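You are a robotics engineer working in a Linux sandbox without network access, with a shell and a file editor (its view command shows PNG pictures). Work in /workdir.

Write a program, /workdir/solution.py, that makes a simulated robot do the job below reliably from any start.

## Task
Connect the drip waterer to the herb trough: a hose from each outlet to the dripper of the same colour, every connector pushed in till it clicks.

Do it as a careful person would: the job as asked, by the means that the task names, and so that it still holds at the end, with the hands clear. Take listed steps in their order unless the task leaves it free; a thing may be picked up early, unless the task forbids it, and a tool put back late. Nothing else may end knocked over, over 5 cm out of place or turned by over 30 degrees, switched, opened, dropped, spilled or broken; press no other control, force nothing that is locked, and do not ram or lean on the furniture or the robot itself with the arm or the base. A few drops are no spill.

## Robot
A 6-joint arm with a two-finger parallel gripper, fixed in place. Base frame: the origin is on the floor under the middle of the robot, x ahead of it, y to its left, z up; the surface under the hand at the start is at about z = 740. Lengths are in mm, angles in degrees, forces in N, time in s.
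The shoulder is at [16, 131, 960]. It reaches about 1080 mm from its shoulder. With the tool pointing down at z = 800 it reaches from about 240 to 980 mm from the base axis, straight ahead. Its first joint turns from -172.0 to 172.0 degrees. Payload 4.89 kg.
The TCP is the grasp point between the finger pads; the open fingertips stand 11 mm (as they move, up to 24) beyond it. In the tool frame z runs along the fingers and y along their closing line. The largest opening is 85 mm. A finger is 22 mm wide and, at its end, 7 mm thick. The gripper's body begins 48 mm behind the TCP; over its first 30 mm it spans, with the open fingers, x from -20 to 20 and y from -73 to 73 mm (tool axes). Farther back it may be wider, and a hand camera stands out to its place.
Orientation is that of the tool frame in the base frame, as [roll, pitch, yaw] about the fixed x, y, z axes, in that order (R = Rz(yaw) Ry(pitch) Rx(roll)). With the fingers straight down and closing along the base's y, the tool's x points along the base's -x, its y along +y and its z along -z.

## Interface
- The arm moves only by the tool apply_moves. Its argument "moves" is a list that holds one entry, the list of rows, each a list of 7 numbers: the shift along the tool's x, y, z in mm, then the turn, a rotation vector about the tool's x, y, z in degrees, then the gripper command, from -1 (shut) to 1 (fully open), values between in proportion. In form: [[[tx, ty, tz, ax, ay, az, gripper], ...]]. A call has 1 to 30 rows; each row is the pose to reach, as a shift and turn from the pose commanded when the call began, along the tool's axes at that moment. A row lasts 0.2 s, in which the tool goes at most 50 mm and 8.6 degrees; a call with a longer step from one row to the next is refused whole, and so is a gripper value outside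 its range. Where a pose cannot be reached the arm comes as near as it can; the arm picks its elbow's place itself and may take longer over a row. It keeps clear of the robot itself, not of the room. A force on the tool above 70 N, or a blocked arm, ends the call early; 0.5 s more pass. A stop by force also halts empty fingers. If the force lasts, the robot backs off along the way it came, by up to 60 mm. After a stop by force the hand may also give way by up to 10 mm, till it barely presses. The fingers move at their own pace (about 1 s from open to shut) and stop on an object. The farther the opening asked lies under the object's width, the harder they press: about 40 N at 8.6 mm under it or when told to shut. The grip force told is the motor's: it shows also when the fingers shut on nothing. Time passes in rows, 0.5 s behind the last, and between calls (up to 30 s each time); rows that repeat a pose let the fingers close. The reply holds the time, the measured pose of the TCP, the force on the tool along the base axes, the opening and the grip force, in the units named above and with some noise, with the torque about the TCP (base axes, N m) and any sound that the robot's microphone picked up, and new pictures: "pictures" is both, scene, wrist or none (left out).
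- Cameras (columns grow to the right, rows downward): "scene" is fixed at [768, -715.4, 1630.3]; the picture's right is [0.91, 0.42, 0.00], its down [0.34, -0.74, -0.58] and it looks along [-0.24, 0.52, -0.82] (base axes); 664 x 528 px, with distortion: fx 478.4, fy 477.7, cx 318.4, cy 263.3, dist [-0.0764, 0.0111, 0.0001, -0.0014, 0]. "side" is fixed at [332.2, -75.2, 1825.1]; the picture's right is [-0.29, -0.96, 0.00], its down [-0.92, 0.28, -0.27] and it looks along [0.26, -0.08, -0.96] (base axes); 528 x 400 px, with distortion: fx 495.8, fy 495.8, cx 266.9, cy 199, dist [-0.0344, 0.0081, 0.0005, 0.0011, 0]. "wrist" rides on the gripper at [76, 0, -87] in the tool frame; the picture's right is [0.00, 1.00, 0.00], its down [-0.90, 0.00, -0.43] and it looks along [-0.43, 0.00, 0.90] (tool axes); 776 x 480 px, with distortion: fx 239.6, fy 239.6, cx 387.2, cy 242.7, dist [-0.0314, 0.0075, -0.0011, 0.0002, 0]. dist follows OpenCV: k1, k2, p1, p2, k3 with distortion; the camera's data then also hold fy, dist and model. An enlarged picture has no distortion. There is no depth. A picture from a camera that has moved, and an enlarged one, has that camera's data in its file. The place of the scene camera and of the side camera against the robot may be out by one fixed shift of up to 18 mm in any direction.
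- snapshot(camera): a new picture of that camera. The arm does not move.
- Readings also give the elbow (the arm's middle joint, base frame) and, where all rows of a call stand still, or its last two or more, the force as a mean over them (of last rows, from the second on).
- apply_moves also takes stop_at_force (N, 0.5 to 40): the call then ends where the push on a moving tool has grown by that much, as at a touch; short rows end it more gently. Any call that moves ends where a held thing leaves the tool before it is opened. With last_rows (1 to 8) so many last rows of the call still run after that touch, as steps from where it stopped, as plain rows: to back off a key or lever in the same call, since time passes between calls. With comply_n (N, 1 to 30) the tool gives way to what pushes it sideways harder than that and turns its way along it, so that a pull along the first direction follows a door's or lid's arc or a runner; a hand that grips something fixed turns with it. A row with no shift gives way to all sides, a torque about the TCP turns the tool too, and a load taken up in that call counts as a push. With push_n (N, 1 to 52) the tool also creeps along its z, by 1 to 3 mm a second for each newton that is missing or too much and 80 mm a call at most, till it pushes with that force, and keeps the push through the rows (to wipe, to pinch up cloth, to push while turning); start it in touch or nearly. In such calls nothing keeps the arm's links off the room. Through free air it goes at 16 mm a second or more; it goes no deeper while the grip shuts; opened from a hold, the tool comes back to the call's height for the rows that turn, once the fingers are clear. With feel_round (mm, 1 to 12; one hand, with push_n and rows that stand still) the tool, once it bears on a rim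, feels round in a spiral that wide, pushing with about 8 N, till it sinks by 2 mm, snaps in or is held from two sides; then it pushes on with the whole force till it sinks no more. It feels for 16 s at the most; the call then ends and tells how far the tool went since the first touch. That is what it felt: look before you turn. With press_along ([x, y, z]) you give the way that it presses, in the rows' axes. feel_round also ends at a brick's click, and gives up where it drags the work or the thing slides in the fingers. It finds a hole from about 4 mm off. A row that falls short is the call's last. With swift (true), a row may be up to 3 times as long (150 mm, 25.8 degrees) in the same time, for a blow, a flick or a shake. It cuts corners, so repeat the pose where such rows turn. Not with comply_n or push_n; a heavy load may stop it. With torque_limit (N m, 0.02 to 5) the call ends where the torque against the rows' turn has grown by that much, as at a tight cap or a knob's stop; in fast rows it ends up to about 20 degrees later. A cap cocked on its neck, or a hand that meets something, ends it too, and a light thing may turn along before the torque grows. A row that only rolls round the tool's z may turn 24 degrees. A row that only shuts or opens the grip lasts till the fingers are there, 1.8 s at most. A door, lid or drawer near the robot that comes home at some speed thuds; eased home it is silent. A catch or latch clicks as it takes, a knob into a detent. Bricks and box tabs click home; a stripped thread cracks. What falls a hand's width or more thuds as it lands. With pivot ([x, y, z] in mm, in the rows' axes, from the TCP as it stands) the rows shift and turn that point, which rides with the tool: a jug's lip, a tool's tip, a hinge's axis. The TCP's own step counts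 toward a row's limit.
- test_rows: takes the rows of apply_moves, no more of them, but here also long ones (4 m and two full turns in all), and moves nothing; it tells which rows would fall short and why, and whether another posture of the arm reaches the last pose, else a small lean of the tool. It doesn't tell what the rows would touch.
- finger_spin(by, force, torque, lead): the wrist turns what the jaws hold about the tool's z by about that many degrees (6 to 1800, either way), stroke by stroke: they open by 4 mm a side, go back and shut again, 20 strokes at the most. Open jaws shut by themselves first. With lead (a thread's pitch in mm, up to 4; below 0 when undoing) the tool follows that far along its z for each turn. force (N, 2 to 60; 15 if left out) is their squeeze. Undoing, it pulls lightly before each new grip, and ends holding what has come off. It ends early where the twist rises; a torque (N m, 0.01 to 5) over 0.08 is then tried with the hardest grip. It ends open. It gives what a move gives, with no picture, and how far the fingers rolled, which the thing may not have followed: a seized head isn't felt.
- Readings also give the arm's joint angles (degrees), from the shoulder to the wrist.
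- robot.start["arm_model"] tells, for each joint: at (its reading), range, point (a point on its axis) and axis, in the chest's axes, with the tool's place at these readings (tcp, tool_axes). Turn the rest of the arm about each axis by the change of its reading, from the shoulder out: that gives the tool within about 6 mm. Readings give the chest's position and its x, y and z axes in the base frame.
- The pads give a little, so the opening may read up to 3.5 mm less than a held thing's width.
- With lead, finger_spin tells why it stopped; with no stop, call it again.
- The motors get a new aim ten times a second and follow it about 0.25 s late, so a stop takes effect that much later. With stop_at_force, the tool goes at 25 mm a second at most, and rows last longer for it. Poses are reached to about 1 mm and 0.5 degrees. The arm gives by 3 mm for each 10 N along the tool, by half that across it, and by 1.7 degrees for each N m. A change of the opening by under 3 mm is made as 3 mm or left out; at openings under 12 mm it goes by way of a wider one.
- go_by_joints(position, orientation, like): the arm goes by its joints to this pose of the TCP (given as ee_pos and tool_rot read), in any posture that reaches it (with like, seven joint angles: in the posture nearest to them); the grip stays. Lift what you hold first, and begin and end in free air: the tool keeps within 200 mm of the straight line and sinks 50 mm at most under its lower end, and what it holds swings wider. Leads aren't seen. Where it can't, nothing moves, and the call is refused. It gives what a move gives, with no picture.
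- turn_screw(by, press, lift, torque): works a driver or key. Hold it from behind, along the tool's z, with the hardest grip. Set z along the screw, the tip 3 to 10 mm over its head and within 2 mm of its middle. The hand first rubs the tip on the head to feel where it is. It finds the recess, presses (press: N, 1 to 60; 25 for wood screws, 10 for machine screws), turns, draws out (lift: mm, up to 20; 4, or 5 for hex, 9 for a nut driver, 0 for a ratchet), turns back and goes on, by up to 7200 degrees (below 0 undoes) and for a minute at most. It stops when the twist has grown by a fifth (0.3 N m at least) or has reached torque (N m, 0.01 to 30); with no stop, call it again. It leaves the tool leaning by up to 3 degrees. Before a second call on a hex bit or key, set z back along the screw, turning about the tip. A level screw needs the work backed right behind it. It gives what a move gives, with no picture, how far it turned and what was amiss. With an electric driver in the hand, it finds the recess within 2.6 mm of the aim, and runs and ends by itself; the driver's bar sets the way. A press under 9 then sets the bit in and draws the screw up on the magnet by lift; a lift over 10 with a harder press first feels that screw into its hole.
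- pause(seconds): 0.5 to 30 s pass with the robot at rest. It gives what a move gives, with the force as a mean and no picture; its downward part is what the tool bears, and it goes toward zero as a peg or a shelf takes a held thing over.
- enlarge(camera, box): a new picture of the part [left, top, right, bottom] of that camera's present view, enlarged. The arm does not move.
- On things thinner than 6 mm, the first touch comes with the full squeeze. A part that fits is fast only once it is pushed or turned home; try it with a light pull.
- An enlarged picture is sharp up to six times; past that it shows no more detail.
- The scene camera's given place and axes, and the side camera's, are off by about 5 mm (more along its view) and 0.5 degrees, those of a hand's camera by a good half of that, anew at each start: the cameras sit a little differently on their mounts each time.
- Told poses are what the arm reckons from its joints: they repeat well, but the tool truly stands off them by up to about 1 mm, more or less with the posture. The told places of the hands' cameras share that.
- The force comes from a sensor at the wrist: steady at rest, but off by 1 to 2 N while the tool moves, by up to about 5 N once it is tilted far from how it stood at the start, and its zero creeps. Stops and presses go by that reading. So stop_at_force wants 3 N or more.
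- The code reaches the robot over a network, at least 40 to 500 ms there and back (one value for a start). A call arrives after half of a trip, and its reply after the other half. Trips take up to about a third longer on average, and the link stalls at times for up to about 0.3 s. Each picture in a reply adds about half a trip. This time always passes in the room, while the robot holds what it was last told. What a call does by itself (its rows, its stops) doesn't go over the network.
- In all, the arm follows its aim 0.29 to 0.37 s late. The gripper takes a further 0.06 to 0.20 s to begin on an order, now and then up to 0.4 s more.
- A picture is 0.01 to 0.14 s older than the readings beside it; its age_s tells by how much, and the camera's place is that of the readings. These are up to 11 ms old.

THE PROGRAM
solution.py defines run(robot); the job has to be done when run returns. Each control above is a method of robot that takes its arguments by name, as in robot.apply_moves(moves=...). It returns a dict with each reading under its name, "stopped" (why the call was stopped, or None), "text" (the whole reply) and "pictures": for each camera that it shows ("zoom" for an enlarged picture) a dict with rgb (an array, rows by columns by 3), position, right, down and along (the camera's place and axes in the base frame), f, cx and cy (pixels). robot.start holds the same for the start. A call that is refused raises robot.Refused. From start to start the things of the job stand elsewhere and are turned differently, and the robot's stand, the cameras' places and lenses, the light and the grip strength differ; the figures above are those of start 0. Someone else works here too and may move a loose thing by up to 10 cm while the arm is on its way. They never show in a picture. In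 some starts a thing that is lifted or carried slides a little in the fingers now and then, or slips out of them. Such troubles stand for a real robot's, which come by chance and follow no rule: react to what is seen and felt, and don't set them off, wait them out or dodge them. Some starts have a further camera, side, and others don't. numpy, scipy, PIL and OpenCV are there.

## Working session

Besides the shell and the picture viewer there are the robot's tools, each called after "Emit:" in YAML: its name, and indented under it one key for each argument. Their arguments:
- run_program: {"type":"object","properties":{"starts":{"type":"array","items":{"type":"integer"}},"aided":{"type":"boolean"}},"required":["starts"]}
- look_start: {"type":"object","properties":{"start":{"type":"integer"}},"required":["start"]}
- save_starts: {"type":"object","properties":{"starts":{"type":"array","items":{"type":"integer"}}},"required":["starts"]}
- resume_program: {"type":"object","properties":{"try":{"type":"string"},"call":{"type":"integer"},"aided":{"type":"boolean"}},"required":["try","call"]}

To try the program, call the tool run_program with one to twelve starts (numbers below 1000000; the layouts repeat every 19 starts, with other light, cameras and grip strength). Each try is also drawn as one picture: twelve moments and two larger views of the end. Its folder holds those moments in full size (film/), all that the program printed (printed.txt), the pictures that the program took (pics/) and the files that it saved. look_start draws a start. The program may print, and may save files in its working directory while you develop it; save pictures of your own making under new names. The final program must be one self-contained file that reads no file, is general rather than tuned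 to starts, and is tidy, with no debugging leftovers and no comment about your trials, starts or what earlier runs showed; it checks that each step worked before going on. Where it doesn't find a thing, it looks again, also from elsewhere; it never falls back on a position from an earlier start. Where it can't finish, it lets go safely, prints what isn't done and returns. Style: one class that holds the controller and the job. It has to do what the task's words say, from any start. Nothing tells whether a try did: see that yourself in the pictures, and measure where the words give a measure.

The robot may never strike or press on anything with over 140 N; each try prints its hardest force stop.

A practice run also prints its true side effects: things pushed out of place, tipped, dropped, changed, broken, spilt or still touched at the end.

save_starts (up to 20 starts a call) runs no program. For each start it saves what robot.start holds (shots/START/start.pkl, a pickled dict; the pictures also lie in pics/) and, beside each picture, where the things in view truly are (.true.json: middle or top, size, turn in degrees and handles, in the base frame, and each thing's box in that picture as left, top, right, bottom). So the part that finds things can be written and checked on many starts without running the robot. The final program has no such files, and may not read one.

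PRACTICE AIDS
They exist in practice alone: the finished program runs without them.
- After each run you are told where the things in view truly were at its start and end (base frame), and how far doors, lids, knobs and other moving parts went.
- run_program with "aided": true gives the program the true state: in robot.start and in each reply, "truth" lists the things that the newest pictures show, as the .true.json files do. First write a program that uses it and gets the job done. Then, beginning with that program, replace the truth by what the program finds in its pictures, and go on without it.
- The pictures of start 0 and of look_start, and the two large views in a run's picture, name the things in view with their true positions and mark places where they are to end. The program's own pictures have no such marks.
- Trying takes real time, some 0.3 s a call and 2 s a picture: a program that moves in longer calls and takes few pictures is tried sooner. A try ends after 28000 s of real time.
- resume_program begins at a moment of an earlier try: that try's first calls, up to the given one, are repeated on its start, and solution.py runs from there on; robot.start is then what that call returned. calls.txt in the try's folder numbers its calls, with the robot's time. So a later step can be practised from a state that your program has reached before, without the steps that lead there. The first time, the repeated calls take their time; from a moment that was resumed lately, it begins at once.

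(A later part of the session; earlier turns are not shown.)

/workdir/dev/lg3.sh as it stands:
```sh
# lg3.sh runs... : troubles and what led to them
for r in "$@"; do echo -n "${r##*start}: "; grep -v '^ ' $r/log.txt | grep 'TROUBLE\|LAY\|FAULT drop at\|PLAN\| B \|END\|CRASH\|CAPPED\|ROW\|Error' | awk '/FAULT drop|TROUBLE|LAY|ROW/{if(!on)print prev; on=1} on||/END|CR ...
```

```bash
cd /workdir; cat dev/hooks.py dev/faults.py; C=3000 sh dev/lg3.sh runs/020_*
```

```text
# ======================= development only
import pickle, time, traceback
np.set_printoptions(precision=1, suppress=True, linewidth=250, legacy='1.25')
Z = UP
CAP = 6; TMAX = 3000
LOG = open('log.txt', 'w')
def say(*a): print(*a, file=LOG, flush=True)
class Spy:
    def __init__(s, robot): s.r = robot; s.start = robot.start; s.Refused = robot.Refused; s.n = 0; s.truth = None; s.loud = False; s.meta = open('meta.pkl', 'wb'); s.fmax = 0
    def __getattr__(s, name):
        def call(**kw):
            rep = getattr(s.r, name)(**kw); s.n += 1
            if rep.get('truth'): s.truth = rep['truth']
            if name == 'apply_moves':
                extra = [l for l in rep['text'].split('\n') if l.split(':')[0] not in ('time','ee_pos','tool_rot','ft_force','torque','width','finger_force','joint angles','elbow','chest position','chest axes',"joints allow a turn about the tool's z of",'mean force')]
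                say(f'{"   " if extra or s.loud else "  ."}#{s.n} t{rep["time"]} p', np.array(rep['ee_pos']), 'F', rep.get('mean force', rep['ft_force']), 'w', rep['width'], 'q', np.round(rep['joint angles']).astype(int), extra or '')
            for c in rep.get('pictures', {}).values():
                c['id'] = s.n; d = {k: v for k, v in c.items() if k != 'rgb'}; d['truth'] = rep.get('truth'); pickle.dump(d, s.meta); s.meta.flush()
            return rep
        return call
def dump(job, name, **kw):
    d = {k: v for k, v in vars(job).items() if k not in ('robot', 'reply', 'balls', 'rng')}; d['lens'] = {k: v for k, v in d['lens'].items() if k != 'picture'}; d['lens']['rgb'] = np.zeros(d['lens']['rgb'].shape[:2] + (0,))
    d['reply'] = {k: v for k, v in job.reply.items() if k != 'pictures'}
    pickle.dump((d, kw), open(f'{job.robot.n:04d}_{name}.pkl', 'wb'))
def ids(views): return [v['id'] for v in views]
class Dev(HoseJob):
    def __init__(s, robot):
        super().__init__(Spy(robot)); s.W, s.u, s.v = np.zeros(3), EAST, np.cross(Z, EAST)
    def bo(s, P): return np.stack([(P-s.W)@s.u, (P-s.W)@s.v, P[..., 2]], -1).round().astype(int)
    def hd(s, a): return int(round(np.degrees(np.arctan2(a@s.v, a@s.u))))
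    def find_sockets(s):
        super().find_sockets(); s.W, A = s.row_frame(0); s.u, s.v = A[:, 0], np.cross(Z, A[:, 0]); s.say('shoulder', s.bo(s.shoulder))
    def say(s, *a): say(f'#{s.robot.n} t{s.reply["time"]:.0f}', *a)
    def near(s, m):
        ts = [t for t in s.robot.truth or [] if t['name'] == 'hose connector']
        if not ts: return ''
        t = min(ts, key=lambda t: np.linalg.norm(t['centre'] - m)); return f'err {(m - t["centre"]).round()} tilt {t["tilt"]}'
    def survey(s, target, *a, **k):
        r = super().survey(target, *a, **k); dump(s, 'survey', target=target, views=[ids(x) for x in r]); s.say('survey', s.bo(target), len(r[0])); return r
    def note_spares(s, place):
        super().note_spares(place); s.say('spares', [(*s.bo(c[0]).tolist(), len(h) * 6) for c, h in s.spares])
    def find_connectors(s, *a):
        r = super().find_connectors(*a); s.say('cands', [(round(float(l), 2), round(float(m), 2)) for l, m, c in r]); return r
    def find_free_end(s, colour):
        (m, a), h = r = super().find_free_end(colour)
        s.say('B', s.bo(m), 'tilt %.0f' % angle(a, -Z), 'dir', s.hd(a), s.near(m + 1.5 * a), len(h) * 6 - 6, s.bo(h[::17]).tolist()); return r
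    def inspect(s):
        super().inspect(); s.say('inspect', s.filled.astype(int).tolist(), s.joined.astype(int), {int(c): (len(h) * 6, *s.bo(h[len(h) // 2]).tolist()) for c, h in s.hoses.items()}); say('  sockets', (s.sockets.mean(1)), s.mount)
    def choose(s, colour, ends, planner):
        first = planner.__name__ == 'plan_first'; dump(s, 'plan1' if first else 'plan2', colour=colour, ends=ends); p = super().choose(colour, ends, planner)
        s.say('PLAN1' if first else 'PLAN2', s.colour_name(colour), 'OD'[p.row], 'from', s.bo(p.connector[0]), 'lean %.0f' % angle(p.grip[1][:, 2], p.connector[1]), 'g', s.hd(p.grip[1][:, 2]), 'h', s.hd(p.seat[1][:, 2]), *(('land', s.bo(p.landing)[:2], 'detour %.0f' % np.linalg.norm(p.detour)) if first else ()), 'cost %.0f' % p.cost); return p
    def lay_aside(s, colour, end, moved, at, grip, goal):
        s.say('LAY', s.bo(end[0][0]), '->', s.bo(moved[0][0]), 'at', at, s.bo(grip[0]), 'g', s.hd(grip[1][:, 2])); super().lay_aside(colour, end, moved, at, grip, goal)
    def fit_held(s, view, held):
        dump(s, 'held', held=held, pic=view['id']); (m, a), met = r = super().fit_held(view, held)
        s.say('held', m, 'lean %.1f' % np.degrees(np.arctan2(a[0], a[2])), 'dtip', m + 23 * a - held[0] - 23 * held[1], 'met %.2f' % met, s.near(s.pose[0] + s.pose[1] @ (m + 1.5 * a))); return r
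    def enlarge(s, target, radius):
        v = super().enlarge(target, radius)
        if radius == 45: dump(s, 'approach', pic=v['id'], target=target)
        return v
    def insert(s, *a):
        s.robot.loud = True; n = s.robot.n
        try: super().insert(*a); s.say('CLICK after', s.robot.n - n, 'calls')
        finally: s.robot.loud = False
    def recover(s):
        s.say('TROUBLE', traceback.format_exc().strip().split('\n')[-1].split('Trouble: ')[-1]); super().recover(); s.bad = getattr(s, 'bad', 0) + 1
        if s.bad >= CAP or s.reply["time"] > TMAX: s.inspect(); raise KeyboardInterrupt
    def track_row(s, views, row):
        r = super().track_row(views, row)
        if r: s.say('ROW MOVED', row, s.bo(s.sockets[row]).tolist())
        return r
    def bareness(s, view, row, colour):
        r = super().bareness(view, row, colour); say(f'  bare #{view["id"]} {row} {colour} filled {s.filled[row, colour]} {r:.2f}'); return r
    def follow(s, poses, **k):
        r = super().follow(poses, **k)
        if not r: s.say('STOP in', '<'.join(f.name for f in traceback.extract_stack()[-2:-5:-1]), s.bo(s.pose[0]), s.force, str(s.reply['stopped'] or s.reply['text'].split('out of reach')[-1][37:90])[:50])
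        return r
def run(robot):
    job = Dev(robot)
    try: job.run()
    except KeyboardInterrupt: job.say('CAPPED')
    except Exception: say('CRASH', traceback.format_exc()); raise
    job.say('END', job.filled.sum(), job.joined.sum(), 'cpu %.0f' % time.process_time())

# ======================= fault injection (development only)
CAP = 16; TMAX = 5500
class Faulty(Dev):
    def __init__(s, robot):
        super().__init__(robot); s.rng = np.random.default_rng(int(robot.start['pictures']['wrist']['rgb'].sum()))
        s.drops = set(s.rng.choice(10, 3, replace=False, p=np.array([1, 1, 1, 1.5, 1.5, 2, 1, 1, 1, 1.5]) / 12.5).tolist()); s.cut = None
        s.say('FAULTS drop', sorted(s.drops))
    def drop(s, cut):
        s.say('FAULT drop at', s.bo(s.pose[0]), '%.2f' % cut)
        s.set_opening(22); s.follow([s.aim] * 4); s.set_opening(0); s.reply = dict(s.reply, stopped='lost'); s.aim = s.pose
    def carry(s, *a, **k):
        cut = None
        if (n := int(s.filled.sum())) in s.drops: s.drops.remove(n); cut = s.rng.uniform(.2, 1.15); s.cut = cut if cut < 1 else None
        super().carry(*a, **k)
        if cut and cut >= 1: s.drop(cut); raise Trouble('lost over the socket')
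    def follow(s, poses, **k):
        if s.cut is None: return super().follow(poses, **k)
        cut, s.cut = s.cut, None; super().follow(poses[:int(len(poses) * cut) + 1], **k); s.drop(cut); return False
Dev = Faulty
110: 256 2 blue O [168 -209 774] l35 c16|267 DROP [120 -176 897] 0.50|270 !lost|326 B [123 -164 770] tilt 47|326 2 blue O [123 -164 770] l35 c14|384 1 purple O [-28 -310 759] l55 c42|384 1 purple O [-28 -310 759] l55 c42|399 DROP [-40 -252 986] 0.74|402 !lost|482 LAY [43 -296 760] -> [51 -219 759] at 0 [49 -302 780] g 135|573 1 purple O [51 -219 760] l55 c39|662 B [16 -152 775] tilt 16|662 2 purple D [16 -152 775] l35 c48|662 2 purple D [16 -152 775] l35 c48|673 DROP [8 -152 984] 0.43|676 !lost|733 B [16 -141 774] tilt 21|733 2 purple D [16 -141 774] l35 c56|794 1 red O [-28 365 759] l35 c33|1038 END 10 5 cpu 388
111: 79 1 yellow D [-28 245 758] l35 c69|91 DROP [119 -74 1063] 0.98|94 !lost|223 1 yellow D [108 -122 760] l55 c75|233 !missed a connector|364 LAY [116 -118 760] -> [50 -166 758] at 6 [92 -188 777] g 65|506 1 yellow D [-35 -218 758] l35 c61|565 B [108 -134 774] tilt 16|565 2 yellow O [108 -134 774] l35 c7|620 1 blue D [49 -165 759] l35 c62|629 !missed a connector|711 1 blue D [31 -168 756] l60 c40|719 !met |801 1 blue D [31 -169 758] l60 c57|809 !met |941 LAY [30 -169 758] -> [-25 -220 758] at 18 [152 -226 776] g 152|1034 1 blue D [-27 -239 758] l40 c32|1042 !met |1124 1 blue D [-27 -239 758] l40 c51|1133 !met |1265 1 blue D [-43 -361 758] l35 c42|1329 B [184 -208 775] tilt 18|1329 2 blue O [184 -208 775] l35 c64|1414 1 purple O [-28 -239 758] l55 c66|1422 !met |1505 LAY [-18 -214 761] -> [-25 -280 758] at 18 [88 -251 775] g -8|1649 1 purple O [-25 -278 758] l40 c32|1657 !met |1787 1 purple O [-25 -276 758] l35 c53|1794 !met |1924 LAY [-5 -256 759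] -> [-25 -165 758] at 18 [87 -358 774] g 142|2017 1 purple O [-69 -197 737] l40 c28|2024 !is no longer where it was seen|2105 1 purple O [-64 -206 758] l35 c76|2118 DROP [-78 -211 937] 0.54|2121 !lost|2150 CAPPED|2150 END 4 2 cpu 840
112: 138 2 yellow O [110 -138 774] l35 c8|149 DROP [74 -81 896] 0.59|152 !lost|208 B [125 -83 771] tilt 38|208 LAY [125 -83 771] -> [50 -165 774] at 6 [110 -122 833] g 10|275 B [62 -137 772] tilt 31|275 2 yellow O [62 -137 772] l35 c6|333 1 blue D [-29 -220 759] l50 c37|333 1 blue D [-29 -220 759] l50 c37|344 DROP [-11 -219 1000] 0.40|347 !lost|428 LAY [-22 -223 760] -> [-25 -280 758] at 0 [-15 -219 781] g -152|520 LAY [-22 -278 760] -> [50 -280 758] at 0 [-12 -270 780] g -142|612 1 blue D [-30 -331 759] l50 c47|684 B [180 -209 773] tilt 30|684 2 blue O [180 -209 773] l45 c30|684 2 blue O [180 -209 773] l45 c30|696 DROP [101 -145 1022] 0.71|699 !lost|754 B [133 -190 770] tilt 43|754 2 blue O [133 -190 770] l40 c35|820 LAY [48 -293 759] -> [-25 -345 758] at 12 [124 -267 775] g 16|913 1 purple O [-23 -348 759] l40 c119|1001 B [17 -127 812] tilt 58|1001 LAY [17 -127 812] -> [-25 -165 774] at 0 [12 -125 833] g 8|1003 !the hand met something on its way to a hose|1054 B [17 -126 812] tilt 61|1054 LAY [17 -126 812] -> [-25 -165 774] at 30 [23 79 880] g -145|1062 !missed a hose|1117 B [16 -130 813] tilt 65|1117 LAY [16 -130 813] -> [-26 -220 774] at 30 [17 81 868] g -112|1209 B [6 75 848] tilt 56|1209 2 purple D [6 75 848] l55 c37|1270 1 red O [-28 366 758] l35 c33|1513 END 10 5 cpu 621
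113: 310 1 purple O [-28 -310 758] l35 c31|325 DROP [-25 -156 987] 0.89|328 !lost|408 1 purple O [29 -206 759] l35 c23|470 B [20 -151 774] tilt 18|470 2 purple D [20 -151 774] l35 c47|470 2 purple D [20 -151 774] l35 c47|482 DROP [13 -154 897] 0.25|485 !lost|540 B [38 -119 772] tilt 31|540 LAY [38 -119 772] -> [50 -220 774] at 12 [27 -176 865] g 40|608 B [41 -210 774] tilt 15|608 2 purple D [41 -210 774] l35 c61|666 1 red O [-28 365 759] l35 c36|849 2 green O [187 207 774] l35 c18|861 DROP [39 58 1071] 0.88|864 !lost|918 B [136 193 763] tilt 66|918 LAY [136 193 763] -> [126 220 774] at 6 [170 241 807] g -103|987 B [157 200 767] tilt 55|987 2 green O [157 200 767] l35 c31|1046 END 10 5 cpu 402
114: 137 2 yellow O [107 -136 772] l35 c6|149 DROP [102 -131 873] 0.37|152 !lost|207 B [121 -111 773] tilt 28|207 2 yellow O [121 -111 773] l35 c19|266 1 blue D [-29 -220 756] l35 c35|445 2 purple D [14 -157 772] l35 c51|456 DROP [6 -159 924] 0.30|459 !lost|513 B [29 -118 773] tilt 34|513 LAY [29 -118 773] -> [-26 -165 773] at 12 [16 -179 864] g 37|580 B [-10 -122 770] tilt 36|580 LAY [-10 -122 770] -> [-25 -165 773] at 6 [8 -164 829] g 71|648 B [3 -121 772] tilt 36|648 LAY [3 -121 772] -> [-25 -165 773] at 18 [30 -199 892] g 52|714 B [0 -120 770] tilt 34|714 LAY [0 -120 770] -> [-25 -166 773] at 18 [30 -204 885] g 68|780 B [-17 -138 771] tilt 33|780 2 purple D [-17 -138 771] l35 c41|838 1 red O [-29 365 758] l35 c32|957 1 green D [-29 285 757] l35 c30|973 DROP [18 236 987] 0.77|976 !lost|1030 1 green D [80 275 757] l35 c27|1102 B [184 208 772] tilt 21|1102 2 green O [184 208 772] l35 c16|1159 END 10 5 cpu 438
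115: 375 2 purple D [33 -143 774] l35 c50|387 DROP [24 -148 1026] 0.50|390 !lost|448 B [37 -143 774] tilt 21|448 2 purple D [37 -143 774] l35 c59|509 1 red O [-28 365 758] l35 c36|571 2 red D [52 135 774] l35 c18|587 DROP [155 80 898] 1.06|590 !lost over the socket|648 B [46 127 774] tilt 20|648 2 red D [46 127 774] l35 c23|705 1 green D [-28 285 758] l65 c52|767 2 green O [212 188 774] l35 c36|779 DROP [201 211 911] 0.26|782 !lost|836 B [158 189 770] tilt 46|836 LAY [158 189 770] -> [126 219 774] at 6 [202 207 825] g -95|905 B [141 189 768] tilt 51|905 LAY [141 189 768] -> [126 219 774] at 12 [214 214 843] g -93|973 B [132 186 767] tilt 54|973 2 green O [132 186 767] l35 c30|981 !met |1035 B [132 186 768] tilt 53|1035 2 green O [132 186 768] l35 c50|1043 !met |1100 B [132 186 767] tilt 54|1100 2 green O [132 186 767] l35 c72|1108 !met |1163 B [132 186 767] tilt 54|1163 LAY [132 186 767] -> [126 219 774] at 6 [182 214 814] g -97|1231 B [155 189 769] tilt 46|1231 LAY [155 189 769] -> [126 219 774] at 18 [244 222 877] g -77|1299 B [151 193 770] tilt 45|1299 LAY [151 193 770] -> [126 219 774] at 30 [297 218 919] g 87|1414 B [213 193 774] tilt 20|1414 2 green O [213 193 774] l35 c44|1475 END 10 5 cpu 592
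116: 79 1 yellow D [-28 245 759] l45 c71|89 DROP [-46 245 1063] 0.57|92 !lost|171 1 yellow D [30 221 762] l45 c65|234 B [118 -143 776] tilt 11|234 2 yellow O [118 -143 776] l35 c12|355 2 blue O [189 -221 775] l35 c10|412 LAY [-28 -309 759] -> [-25 -220 758] at 0 [-42 -309 779] g 0|508 1 purple O [-28 -220 760] l70 c45|570 B [13 -151 775] tilt 15|570 2 purple D [13 -151 775] l35 c50|570 2 purple D [13 -151 775] l35 c50|582 DROP [69 -78 1098] 0.80|585 !lost|639 B [48 -126 772] tilt 46|639 2 purple D [48 -126 772] l35 c53|701 1 red O [-28 365 760] l50 c40|764 2 red D [37 142 775] l35 c17|775 DROP [75 123 950] 0.65|778 !lost|836 B [53 111 773] tilt 29|836 LAY [53 111 773] -> [50 165 774] at 6 [50 154 834] g -66|904 B [19 130 774] tilt 29|904 2 red D [19 130 774] l35 c17|962 1 green D [-28 285 759] l60 c51|1087 END 10 5 cpu 406
117: 191 1 blue D [-28 -220 758] l35 c27|206 DROP [-42 -221 980] 0.64|209 !lost|290 1 blue D [-28 -311 758] l35 c30|352 B [180 -209 774] tilt 21|352 2 blue O [180 -209 774] l35 c12|411 1 purple O [27 -252 759] l35 c56|420 !met |501 LAY [23 -239 743] -> [-24 -165 758] at 0 [33 -242 764] g 160|508 !met |640 1 purple O [22 -240 758] l55 c140|731 B [95 -147 833] tilt 23|731 2 purple D [95 -147 833] l35 c65|731 2 purple D [95 -147 833] l35 c65|746 DROP [127 -68 1062] 0.70|749 !lost|828 B [161 -78 863] tilt 15|828 LAY [161 -78 863] -> [51 -220 774] at 0 [159 -90 882] g 79|945 B [57 -13 764] tilt 60|945 LAY [57 -13 764] -> [51 -220 774] at 24 [34 49 877] g -40|994 ROW MOVED 0 [[-5, -116, 836], [-3, -77, 836], [-1, -37, 836], [1, 3, 836], [3, 43, 836]]|1120 B [81 -115 758] tilt 90|1120 LAY [81 -115 758] -> [41 -205 774] at 6 [105 -168 789] g 83|1238 B [77 -130 760] tilt 23|1238 LAY [77 -130 760] -> [41 -205 774] at 6 [99 -167 816] g 89|1331 B [70 -117 750] tilt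 87|1331 LAY [70 -117 750] -> [40 -205 774] at 12 [97 -165 815] g 118|1423 B [5 -123 878] tilt 17|1423 2 purple D [5 -123 878] l35 c37|1430 !is no longer where it was seen|1484 B [-16 -111 848] tilt 27|1484 2 purple D [-16 -111 848] l55 c90|1495 !lost|1528 ROW MOVED 0 [[-10, -123, 836], [-8, -83, 836], [-5, -43, 836], [-2, -3, 836], [1, 36, 836]]|1553 1 red O [-28 365 758] l40 c41|1615 B [31 105 773] tilt 17|1615 2 red D [31 105 773] l35 c10|1672 1 green D [-28 285 758] l40 c34|1687 DROP [114 165 987] 0.92|1690 !lost|1846 LAY [173 228 759] -> [70 297 758] at 0 [181 229 779] g -173|1914 1 green D [70 297 759] l50 c32|1977 B [193 206 774] tilt 19|1977 2 green O [193 206 774] l35 c19|2084 2 purple D [-1 -132 855] l30 c79|2091 !is not to be seen where it was|2221 B [85 -125 758] tilt 90|2221 LAY [85 -125 758] -> [32 -211 774] at 6 [96 -186 787] g 91|2387 B [83 -112 745] tilt 83|2387 LAY [83 -112 745] -> [32 -211 774] at 18 [113 -166 849] g 97|2429 CAPPED|2429 END 9 4 cpu 1159
```

```bash
cd /workdir; cat dev/pc.py; grep -n 'STOP\|TROUBLE' runs/020_start111/log.txt | cut -c1-170 | head -50
```

```text
# pc.py run cols call...   -> montage of the program's pictures at these calls
import sys,glob,cv2,numpy as np,os
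run='/workdir/runs/'+sys.argv[1]; cols=int(sys.argv[2])
calls=[l.split() for l in open(run+'/calls.txt')]
E=[(int(c[0]),float(c[1])) for c in calls if c[3] in('enlarge','snapshot')]
fs=sorted((f for f in glob.glob(run+'/pics/*.png') if not os.path.basename(f).startswith('000')),key=lambda f:int(os.path.basename(f).split('_')[0]))
assert len(fs)==len(E),(len(fs),len(E))
M={c:(f,t) for (c,t),f in zip(E,fs)}
w=1500//cols;h=int(w*.64);ims=[]
for c in map(int,sys.argv[3:]):
    c=min(M,key=lambda k:abs(k-c)); im=cv2.imread(M[c][0]); s=min(w/im.shape[1],h/im.shape[0]); im=cv2.resize(im,None,fx=s,fy=s,interpolation=cv2.INTER_AREA)
    o=np.zeros((h,w,3),np.uint8); o[:im.shape[0],:im.shape[1]]=im[:h,:w]; cv2.putText(o,f'#{c} {M[c][1]:.0f}s',(3,16),0,.55,(0,255,255),2); ims.append(o)
while len(ims)%cols: ims.append(ims[0]*0)
cv2.imwrite('/tmp/m.png',np.vstack([np.hstack(ims[i:i+cols]) for i in range(0,len(ims),cols)]))
78:#94 t181 TROUBLE a connector was lost or stopped on its way
183:#232 t397 STOP in follow<go<pinch [ 100 -134  786] [ 0.3 -1.5  1.2] stopped in row 15: the force on the tool changed b
185:#233 t400 TROUBLE the fingers missed a connector
301:#381 t659 TROUBLE a loose end had to be laid in a better place
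524:#628 t1093 STOP in follow<go<pinch [  51 -189  782] [-2.8 -0.3  3.2] stopped in row 15: the force on the tool changed b
526:#629 t1095 TROUBLE the fingers missed a connector
617:#719 t1256 STOP in follow<go<pinch [  50 -172  789] [-3.6  1.8  2.1] stopped in row 15: the force on the tool changed b
618:#719 t1256 TROUBLE the fingers met something beside a hose
709:#809 t1418 STOP in follow<go<pinch [  50 -172  790] [-4.1  2.2  1. ] stopped in row 14: the force on the tool changed b
710:#809 t1418 TROUBLE the fingers met something beside a hose
847:#958 t1685 TROUBLE a loose end had to be laid in a better place
932:#1042 t1829 STOP in follow<go<pinch [   2 -233  788] [-4.8  3.5  2.3] stopped in row 13: the force on the tool changed b
933:#1042 t1829 TROUBLE the fingers met something beside a hose
1025:#1133 t2001 STOP in follow<go<pinch [   1 -235  787] [-5.8  2.7  0.9] stopped in row 14: the force on the tool changed b
1026:#1133 t2001 TROUBLE the fingers met something beside a hose
1331:#1422 t2519 STOP in follow<go<pinch [  -5 -237  790] [-6.3  2.8  2.6] stopped in row 14: the force on the tool changed b
1332:#1422 t2519 TROUBLE the fingers met something beside a hose
1455:#1523 t2736 TROUBLE a loose end had to be laid in a better place
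1596:#1657 t2930 STOP in follow<go<pinch [   3 -286  787] [-6.9  3.   3.4] stopped in row 13: the force on the tool changed b
1597:#1657 t2930 TROUBLE the fingers met something beside a hose
1741:#1794 t3144 STOP in follow<go<pinch [   4 -287  786] [-6.5  3.   5.1] stopped in row 13: the force on the tool changed b
1742:#1794 t3144 TROUBLE the fingers met something beside a hose
1896:#1941 t3412 TROUBLE a loose end had to be laid in a better place
1999:#2024 t3554 TROUBLE a connector is no longer where it was seen
2118:#2121 t3756 TROUBLE a connector was lost or stopped on its way
```

```bash
cd /workdir; awk '/^ *\.?#(71[0-9]|72[0-2]|103[4-9]|104[0-4]) /' runs/020_start111/log.txt | cut -c1-220; ls runs/020_start111/pics | sed -n 1,400p | tr '\n' ' ' | cut -c1-200
```

```text
#711 t1218 survey [   0 -295  758] 5
#711 t1218 cands [(0.92, 0.86), (0.93, 0.83), (0.93, 0.81), (0.82, 0.67), (0.6, 0.65)]
#711 t1218 spares [(-28, 365, 758, 408), (-28, 325, 758, 408), (-28, 285, 758, 408), (-28, 405, 758, 408), (-42, -361, 758, 408), (45, -145, 759, 408), (31, -168, 756, 414), (-29, -376, 759, 402)]
#711 t1218 PLAN1 blue D from [  31 -168  756] lean 60 g 170 h -4 land [ 189 -206] detour 0 cost 40
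  .#712 t1238.4 p [ 495.4 -545.8 1088.6] F [-2.66, 0.81, 0.06] w 30.0 q [ -54   40    0   44   67  116 -167] 
  .#713 t1243.3 p [ 441.9 -531.  1089.4] F [-3.7, 2.3, 0.0] w 30.0 q [-64  42   0  36  50  96 -11] 
  .#714 t1245.0 p [ 441.5 -531.2  945.9] F [-3.2, 2.5, 1.2] w 30.0 q [-64  42   0  58  72  96 -11] 
  .#715 t1250.2 p [ 441.2 -531.2  839.7] F [-3.9, 1.9, 1.0] w 30.0 q [-64  47   0  66  84  96 -11] 
  .#716 t1251.1 p [ 441.3 -531.3  839.8] F [-4.18, 1.71, 0.67] w 30.0 q [-64  47   0  66  84  96 -11] 
  .#717 t1252.2 p [ 441.3 -531.3  839.8] F [-4.15, 1.7, 0.73] w 30.0 q [-64  47   0  66  84  96 -11] 
   #719 t1256.1 p [ 424.  -509.3  789.4] F [-3.6, 1.8, 2.1] w 30.0 q [-64  46   0  75  93  96 -11] ["stopped in row 15: the force on the tool changed by as much as was asked; the commanded pose now lies on the row's line
#719 t1256 STOP in follow<go<pinch [  50 -172  789] [-3.6  1.8  2.1] stopped in row 15: the force on the tool changed b
#719 t1256 TROUBLE the fingers met something beside a hose
  .#720 t1257.2 p [ 424.1 -509.2  789.4] F [-3.57, 1.85, 2.22] w 30.0 q [-64  46   0  75  93  96 -11] 
  .#721 t1258.8 p [ 424.1 -509.2  789.4] F [-3.56, 1.85, 2.14] w 30.0 q [-64  46   0  75  93  96 -11] 
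  .#722 t1264.3 p [ 445.4 -535.8  850.1] F [-3.6, 2.1, -0.1] w 30.0 q [-64  47   0  64  82  96 -11] 
#1034 t1789 survey [   0 -295  758] 5
#1034 t1789 cands [(0.92, 0.92), (0.91, 0.91), (0.93, 0.85), (0.76, 0.67)]
#1034 t1789 spares [(-28, 365, 758, 408), (-28, 324, 758, 408), (-28, 285, 758, 408), (-28, 404, 758, 408), (-42, -360, 758, 408), (-27, -239, 758, 414), (-16, -212, 760, 408), (-29, -375, 757, 402)]
#1034 t1789 PLAN1 blue D from [ -27 -239  758] lean 40 g -169 h -4 land [ 189 -206] detour 0 cost 32
  .#1035 t1812.0 p [ 497.  -520.5 1086. ] F [-3.22, 1.2, -0.12] w 29.7 q [ -52   35    0   53   74  118 -165] 
  .#1036 t1816.4 p [ 382.1 -545.5 1082.1] F [-5.2, 3.6, 0.2] w 29.7 q [-63  51   0  26  33 114 -22] 
  .#1037 t1817.9 p [ 382.4 -544.2  945.8] F [-5.2, 3.2, 0.2] w 29.7 q [-63  50   0  48  54 114 -22] 
  .#1038 t1823.6 p [ 381.5 -544.2  822.1] F [-5.3, 3.2, 0.1] w 29.7 q [-63  56   0  56  68 114 -22] 
  .#1039 t1824.6 p [ 381.6 -544.2  822.2] F [-5.12, 3.24, -0.01] w 29.7 q [-63  56   0  57  68 114 -22] 
  .#1040 t1825.7 p [ 381.6 -544.2  822.2] F [-5.1, 3.28, -0.04] w 29.7 q [-63  56   0  57  68 114 -22] 
   #1042 t1829.3 p [ 347.4 -523.7  787.6] F [-4.8, 3.5, 2.3] w 29.7 q [-64  53   0  68  77 115 -24] ["stopped in row 13: the force on the tool changed by as much as was asked; the commanded pose now lies on the row's lin
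#1042 t1829 STOP in follow<go<pinch [   2 -233  788] [-4.8  3.5  2.3] stopped in row 13: the force on the tool changed b
#1042 t1829 TROUBLE the fingers met something beside a hose
  .#1043 t1830.5 p [ 347.4 -523.7  787.6] F [-5.37, 3.75, 3.45] w 29.7 q [-64  53   0  68  77 115 -24] 
  .#1044 t1832.0 p [ 347.4 -523.7  787.6] F [-5.53, 3.85, 3.81] w 29.7 q [-64  53   0  68  77 115 -24] 
000_scene.json 000_scene.png 000_side.json 000_side.png 000_wrist.json 000_wrist.png 005_zoom.json 005_zoom.png 010_zoom.json 010_zoom.png 015_zoom.json 015_zoom.png 020_zoom.json 020_zoom.png 025_zoo
```

```bash
cd /workdir; python3 dev/pc.py 020_start111 3 628 711 718 1034 1041 1132 1421 1656 1793
```

```text
(no output)
```

View /tmp/m.png

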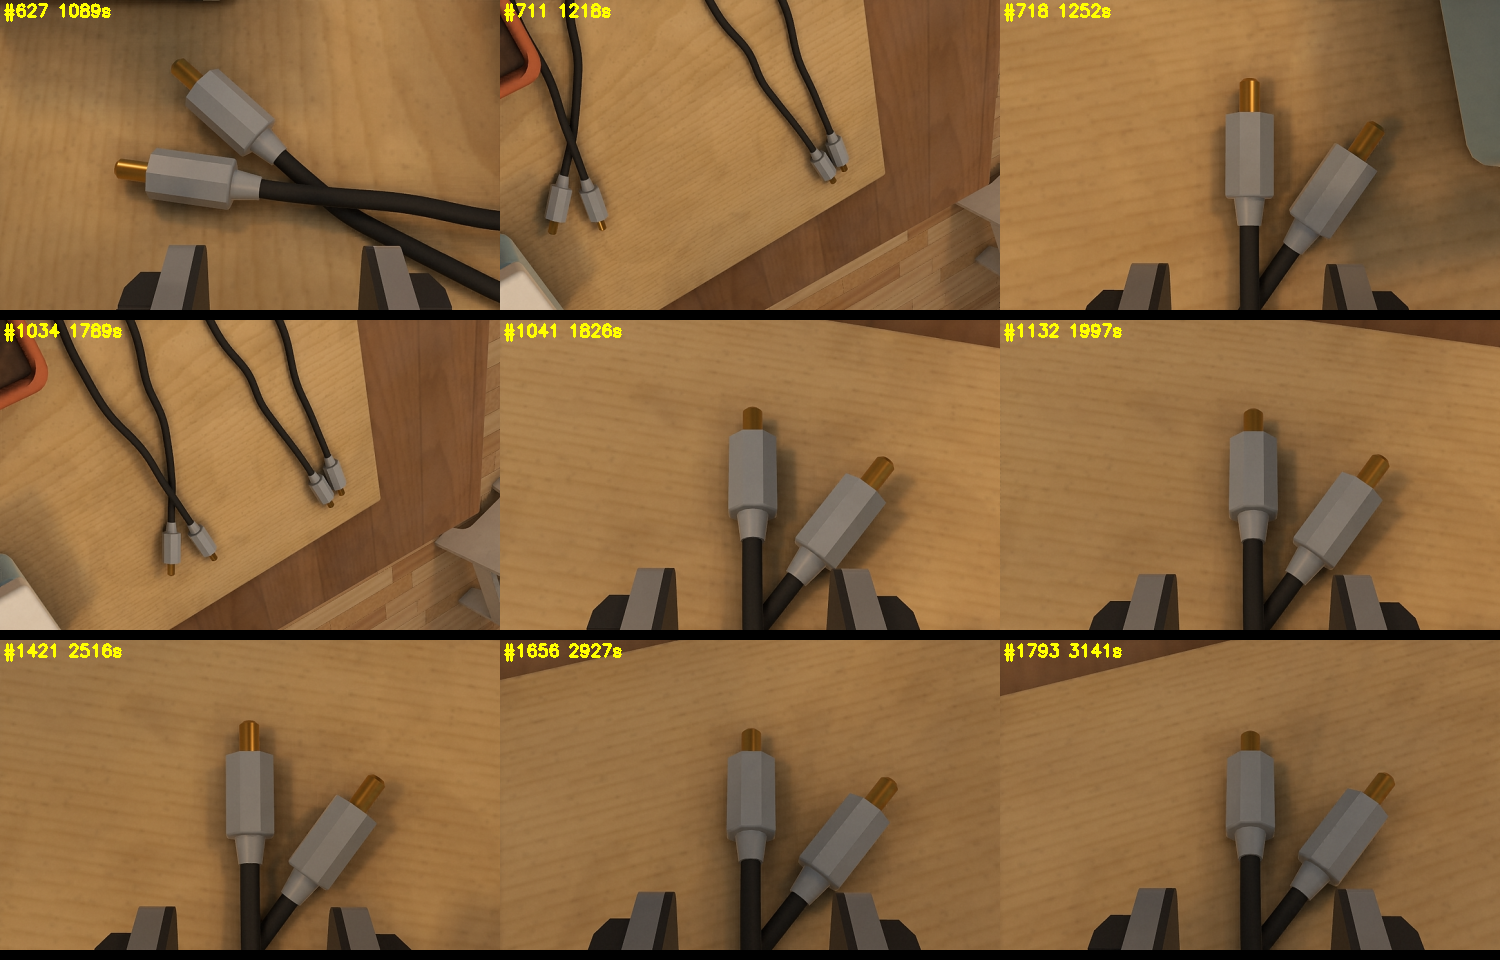

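```bash
cd /workdir; awk '/^ *\.?#(94[5-9]|95[0-9]|96[0-9]) /' runs/020_start117/log.txt | cut -c1-130 | head -40; echo; awk '/^ *\.?#(97[3-9]|98[0-2]) /' runs/020_start115/log.txt | cut -c1-150
```

```text
#945 t1979 survey [ 65 -30 763] 5
#945 t1979 cands [(0.76, 0.73), (0.74, 0.7), (0.68, 0.66), (0.6, 0.68), (0.66, 0.58), (0.64, 0.59), (0.66, 0.56), (0.62, 0.56), (0
#945 t1979 B [ 57 -13 764] tilt 60 dir 118  402 [[65, -28, 774], [59, 3, 845], [69, 65, 902], [36, -24, 906]]
#945 t1979 LAY [ 57 -13 764] -> [  51 -220  774] at 24 [ 34  49 877] g -40
  .#946 t2011.5 p [ 485.6 -573.8 1097.3] F [0.5, -0.27, 0.1] w 30.0 q [-68  54   0  15  42  78 150] 
  .#947 t2016.9 p [ 596.  -363.1 1086.1] F [0.9, -1.2, -0.1] w 30.0 q [-34  15   0  98 138 124  14] 
  .#948 t2019.1 p [ 523.9 -256.3 1083.4] F [1.2, -1.5, -0.4] w 30.0 q [-24   5   0 123 169 137 -24] 
  .#949 t2020.9 p [ 523.3 -256.4  944.7] F [0.7, -1.4, -0.4] w 30.0 q [-24  23   0 130 193 137 -25] 
  .#950 t2023.3 p [ 523.6 -256.1  913.2] F [1.3, -1.7, -0.5] w 30.0 q [-24  28   0 130 199 137 -24] 
  .#951 t2024.5 p [ 523.6 -256.1  913.1] F [1.32, -1.7, -0.51] w 30.0 q [-24  28   0 130 199 137 -24] 
  .#952 t2026.0 p [ 523.6 -256.1  913.2] F [1.33, -1.69, -0.48] w 30.0 q [-24  28   0 130 199 137 -24] 
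  .#953 t2029.9 p [ 530.8 -315.9  876.7] F [1.2, -1.6, -0.1] w 30.0 q [-31  36   0 126 208 132 -32] 
  .#954 t2032.3 p [ 530.7 -315.8  876.6] F [1.25, -1.54, -0.02] w 4.3 q [-31  36   0 126 208 132 -32] 
  .#955 t2038.8 p [ 530.4 -316.1 1006.9] F [-0.2, -1.7, -2.1] w 4.8 q [-31  17   0 125 187 132 -32] 
  .#956 t2044.2 p [ 457.4 -397.4 1007.1] F [1.6, -0.4, -0.2] w 4.3 q [-54   5   0 129 178 101 -33] 
  .#957 t2049.6 p [ 383.5 -479.1 1006.4] F [1.9, 1.2, -0.7] w 4.8 q [-77   3   0 124 158  73 -40] 
  .#958 t2052.4 p [ 354.1 -511.9 1006. ] F [2.7, 2.2, -2.1] w 4.8 q [-84   5   0 120 149  64 -44] 
  .#959 t2056.1 p [ 353.5 -512.1  957. ] F [0.8, -0.3, 0.2] w 4.8 q [-84  10   0 123 157  64 -44] 
  .#960 t2057.5 p [ 354.  -513.   956.2] F [0.7, -0.7, 0.6] w 4.8 q [-84  10   0 123 158  64 -44] 
  .#961 t2060.3 p [ 354.  -512.9  956.2] F [1.07, 0.07, 0.1] w 29.5 q [-84  10   0 123 158  64 -44] 
   #962 t2066.0 p [ 325.2 -491.6 1006.9] F [2.8, 1.6, -2.1] w 29.5 q [-88   0   0 124 147  63 -48] ["stopped in row 24: the force 
#962 t2066 STOP in follow<go<let_go [   5 -219 1007] [ 2.8  1.6 -2.1] stopped in row 24: the force on the tool changed b
  .#963 t2068.2 p [ 324.4 -491.9  982.3] F [1.0, -0.1, -0.3] w 29.5 q [-88   2   0 126 151  63 -48] 
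  .#964 t2073.3 p [ 275.3 -458.3  981.9] F [2.6, 0.3, -1.2] w 29.5 q [-95  -5   0 132 146  60 -55] 
   #965 t2077.2 p [ 275.  -458.1 1030.5] F [1.3, 0.0, -0.1] w 29.5 q [-95 -10   0 128 136  60 -56] ["stopped in row 15: the force 
#965 t2077 STOP in follow<go<let_go [ -54 -229 1030] [ 1.3  0.  -0.1] stopped in row 15: the force on the tool changed b
  .#966 t2079.4 p [ 275.3 -458.5 1005.3] F [1.3, 0.0, 0.0] w 29.5 q [-95  -8   0 130 141  60 -56] 
  .#967 t2084.6 p [ 225.8 -493.8 1005.5] F [1.6, -0.2, -0.2] w 29.5 q [-102   -4    0  126  137   58  -63] 
  .#968 t2089.8 p [ 225.9 -493.5 1085.3] F [0.8, 0.1, -0.5] w 29.5 q [-102  -10    0  118  123   58  -63] 
#968 t2090 TROUBLE a loose end had to be laid in a better place
  .#969 t2091.0 p [ 225.9 -493.5 1085.2] F [0.86, 0.14, -0.37] w 29.5 q [-102  -10    0  118  123   58  -63] 

#973 t2044 survey [126 219 774] 5
#973 t2044 cands [(0.93, 0.94), (0.89, 0.95), (0.71, 0.94), (0.79, 0.86), (0.62, 0.95), (0.66, 0.77), (0.67, 0.7), (0.61, 0.76), (0.62, 0.75), (0.63, 
#973 t2044 B [132 186 767] tilt 54 dir -164  408 [[147, 191, 779], [226, 211, 839], [300, 231, 896], [228, 173, 922], [161, 140, 870]]
#973 t2044 PLAN2 green O from [132 186 767] lean 35 g -119 h 1 cost 30
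  .#974 t2057.8 p [ 531.5 -583.2 1085.8] F [-1.31, -0.73, 1.88] w 29.7 q [-71  56   0  15  41  61 131] 
  .#975 t2062.0 p [ 706.6 -352.1  964.3] F [0.1, -2.2, 0.0] w 29.7 q [-30  66   0  14  45 119  56] 
  .#976 t2063.1 p [ 706.4 -352.2  945.7] F [-0.1, -2.0, 0.3] w 29.7 q [-30  65   0  19  49 119  56] 
  .#977 t2068.5 p [ 706.5 -352.3  834.3] F [0.0, -1.8, 0.2] w 29.7 q [-30  66   0  33  64 119  56] 
  .#978 t2069.5 p [ 706.6 -352.3  834.6] F [0.07, -1.78, 0.27] w 29.7 q [-30  66   0  33  65 119  56] 
  .#979 t2070.8 p [ 706.6 -352.3  834.6] F [0.05, -1.76, 0.26] w 29.7 q [-30  66   0  33  65 119  56] 
   #981 t2074.6 p [ 668.6 -360.4  793.4] F [-1.5, -0.5, -0.7] w 29.7 q [-32  62   0  49  76 120  54] ["stopped in row 14: the force on the tool change
#981 t2075 STOP in follow<go<pinch [141 212 793] [-1.5 -0.5 -0.7] stopped in row 14: the force on the tool changed b
#981 t2075 TROUBLE the fingers met something beside a hose
  .#982 t2075.8 p [ 669.1 -360.3  793.9] F [-1.07, -0.67, -0.47] w 29.7 q [-32  62   0  48  76 120  54] 
```

```bash
cd /workdir; python3 dev/pc.py 020_start117 3 419 507 640 731 828 945 1120 1423 2221; cp /tmp/m.png /tmp/m1.png; python3 dev/pc.py 020_start115 3 973 969 965 980 1042 1107
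```

```text
(no output)
```

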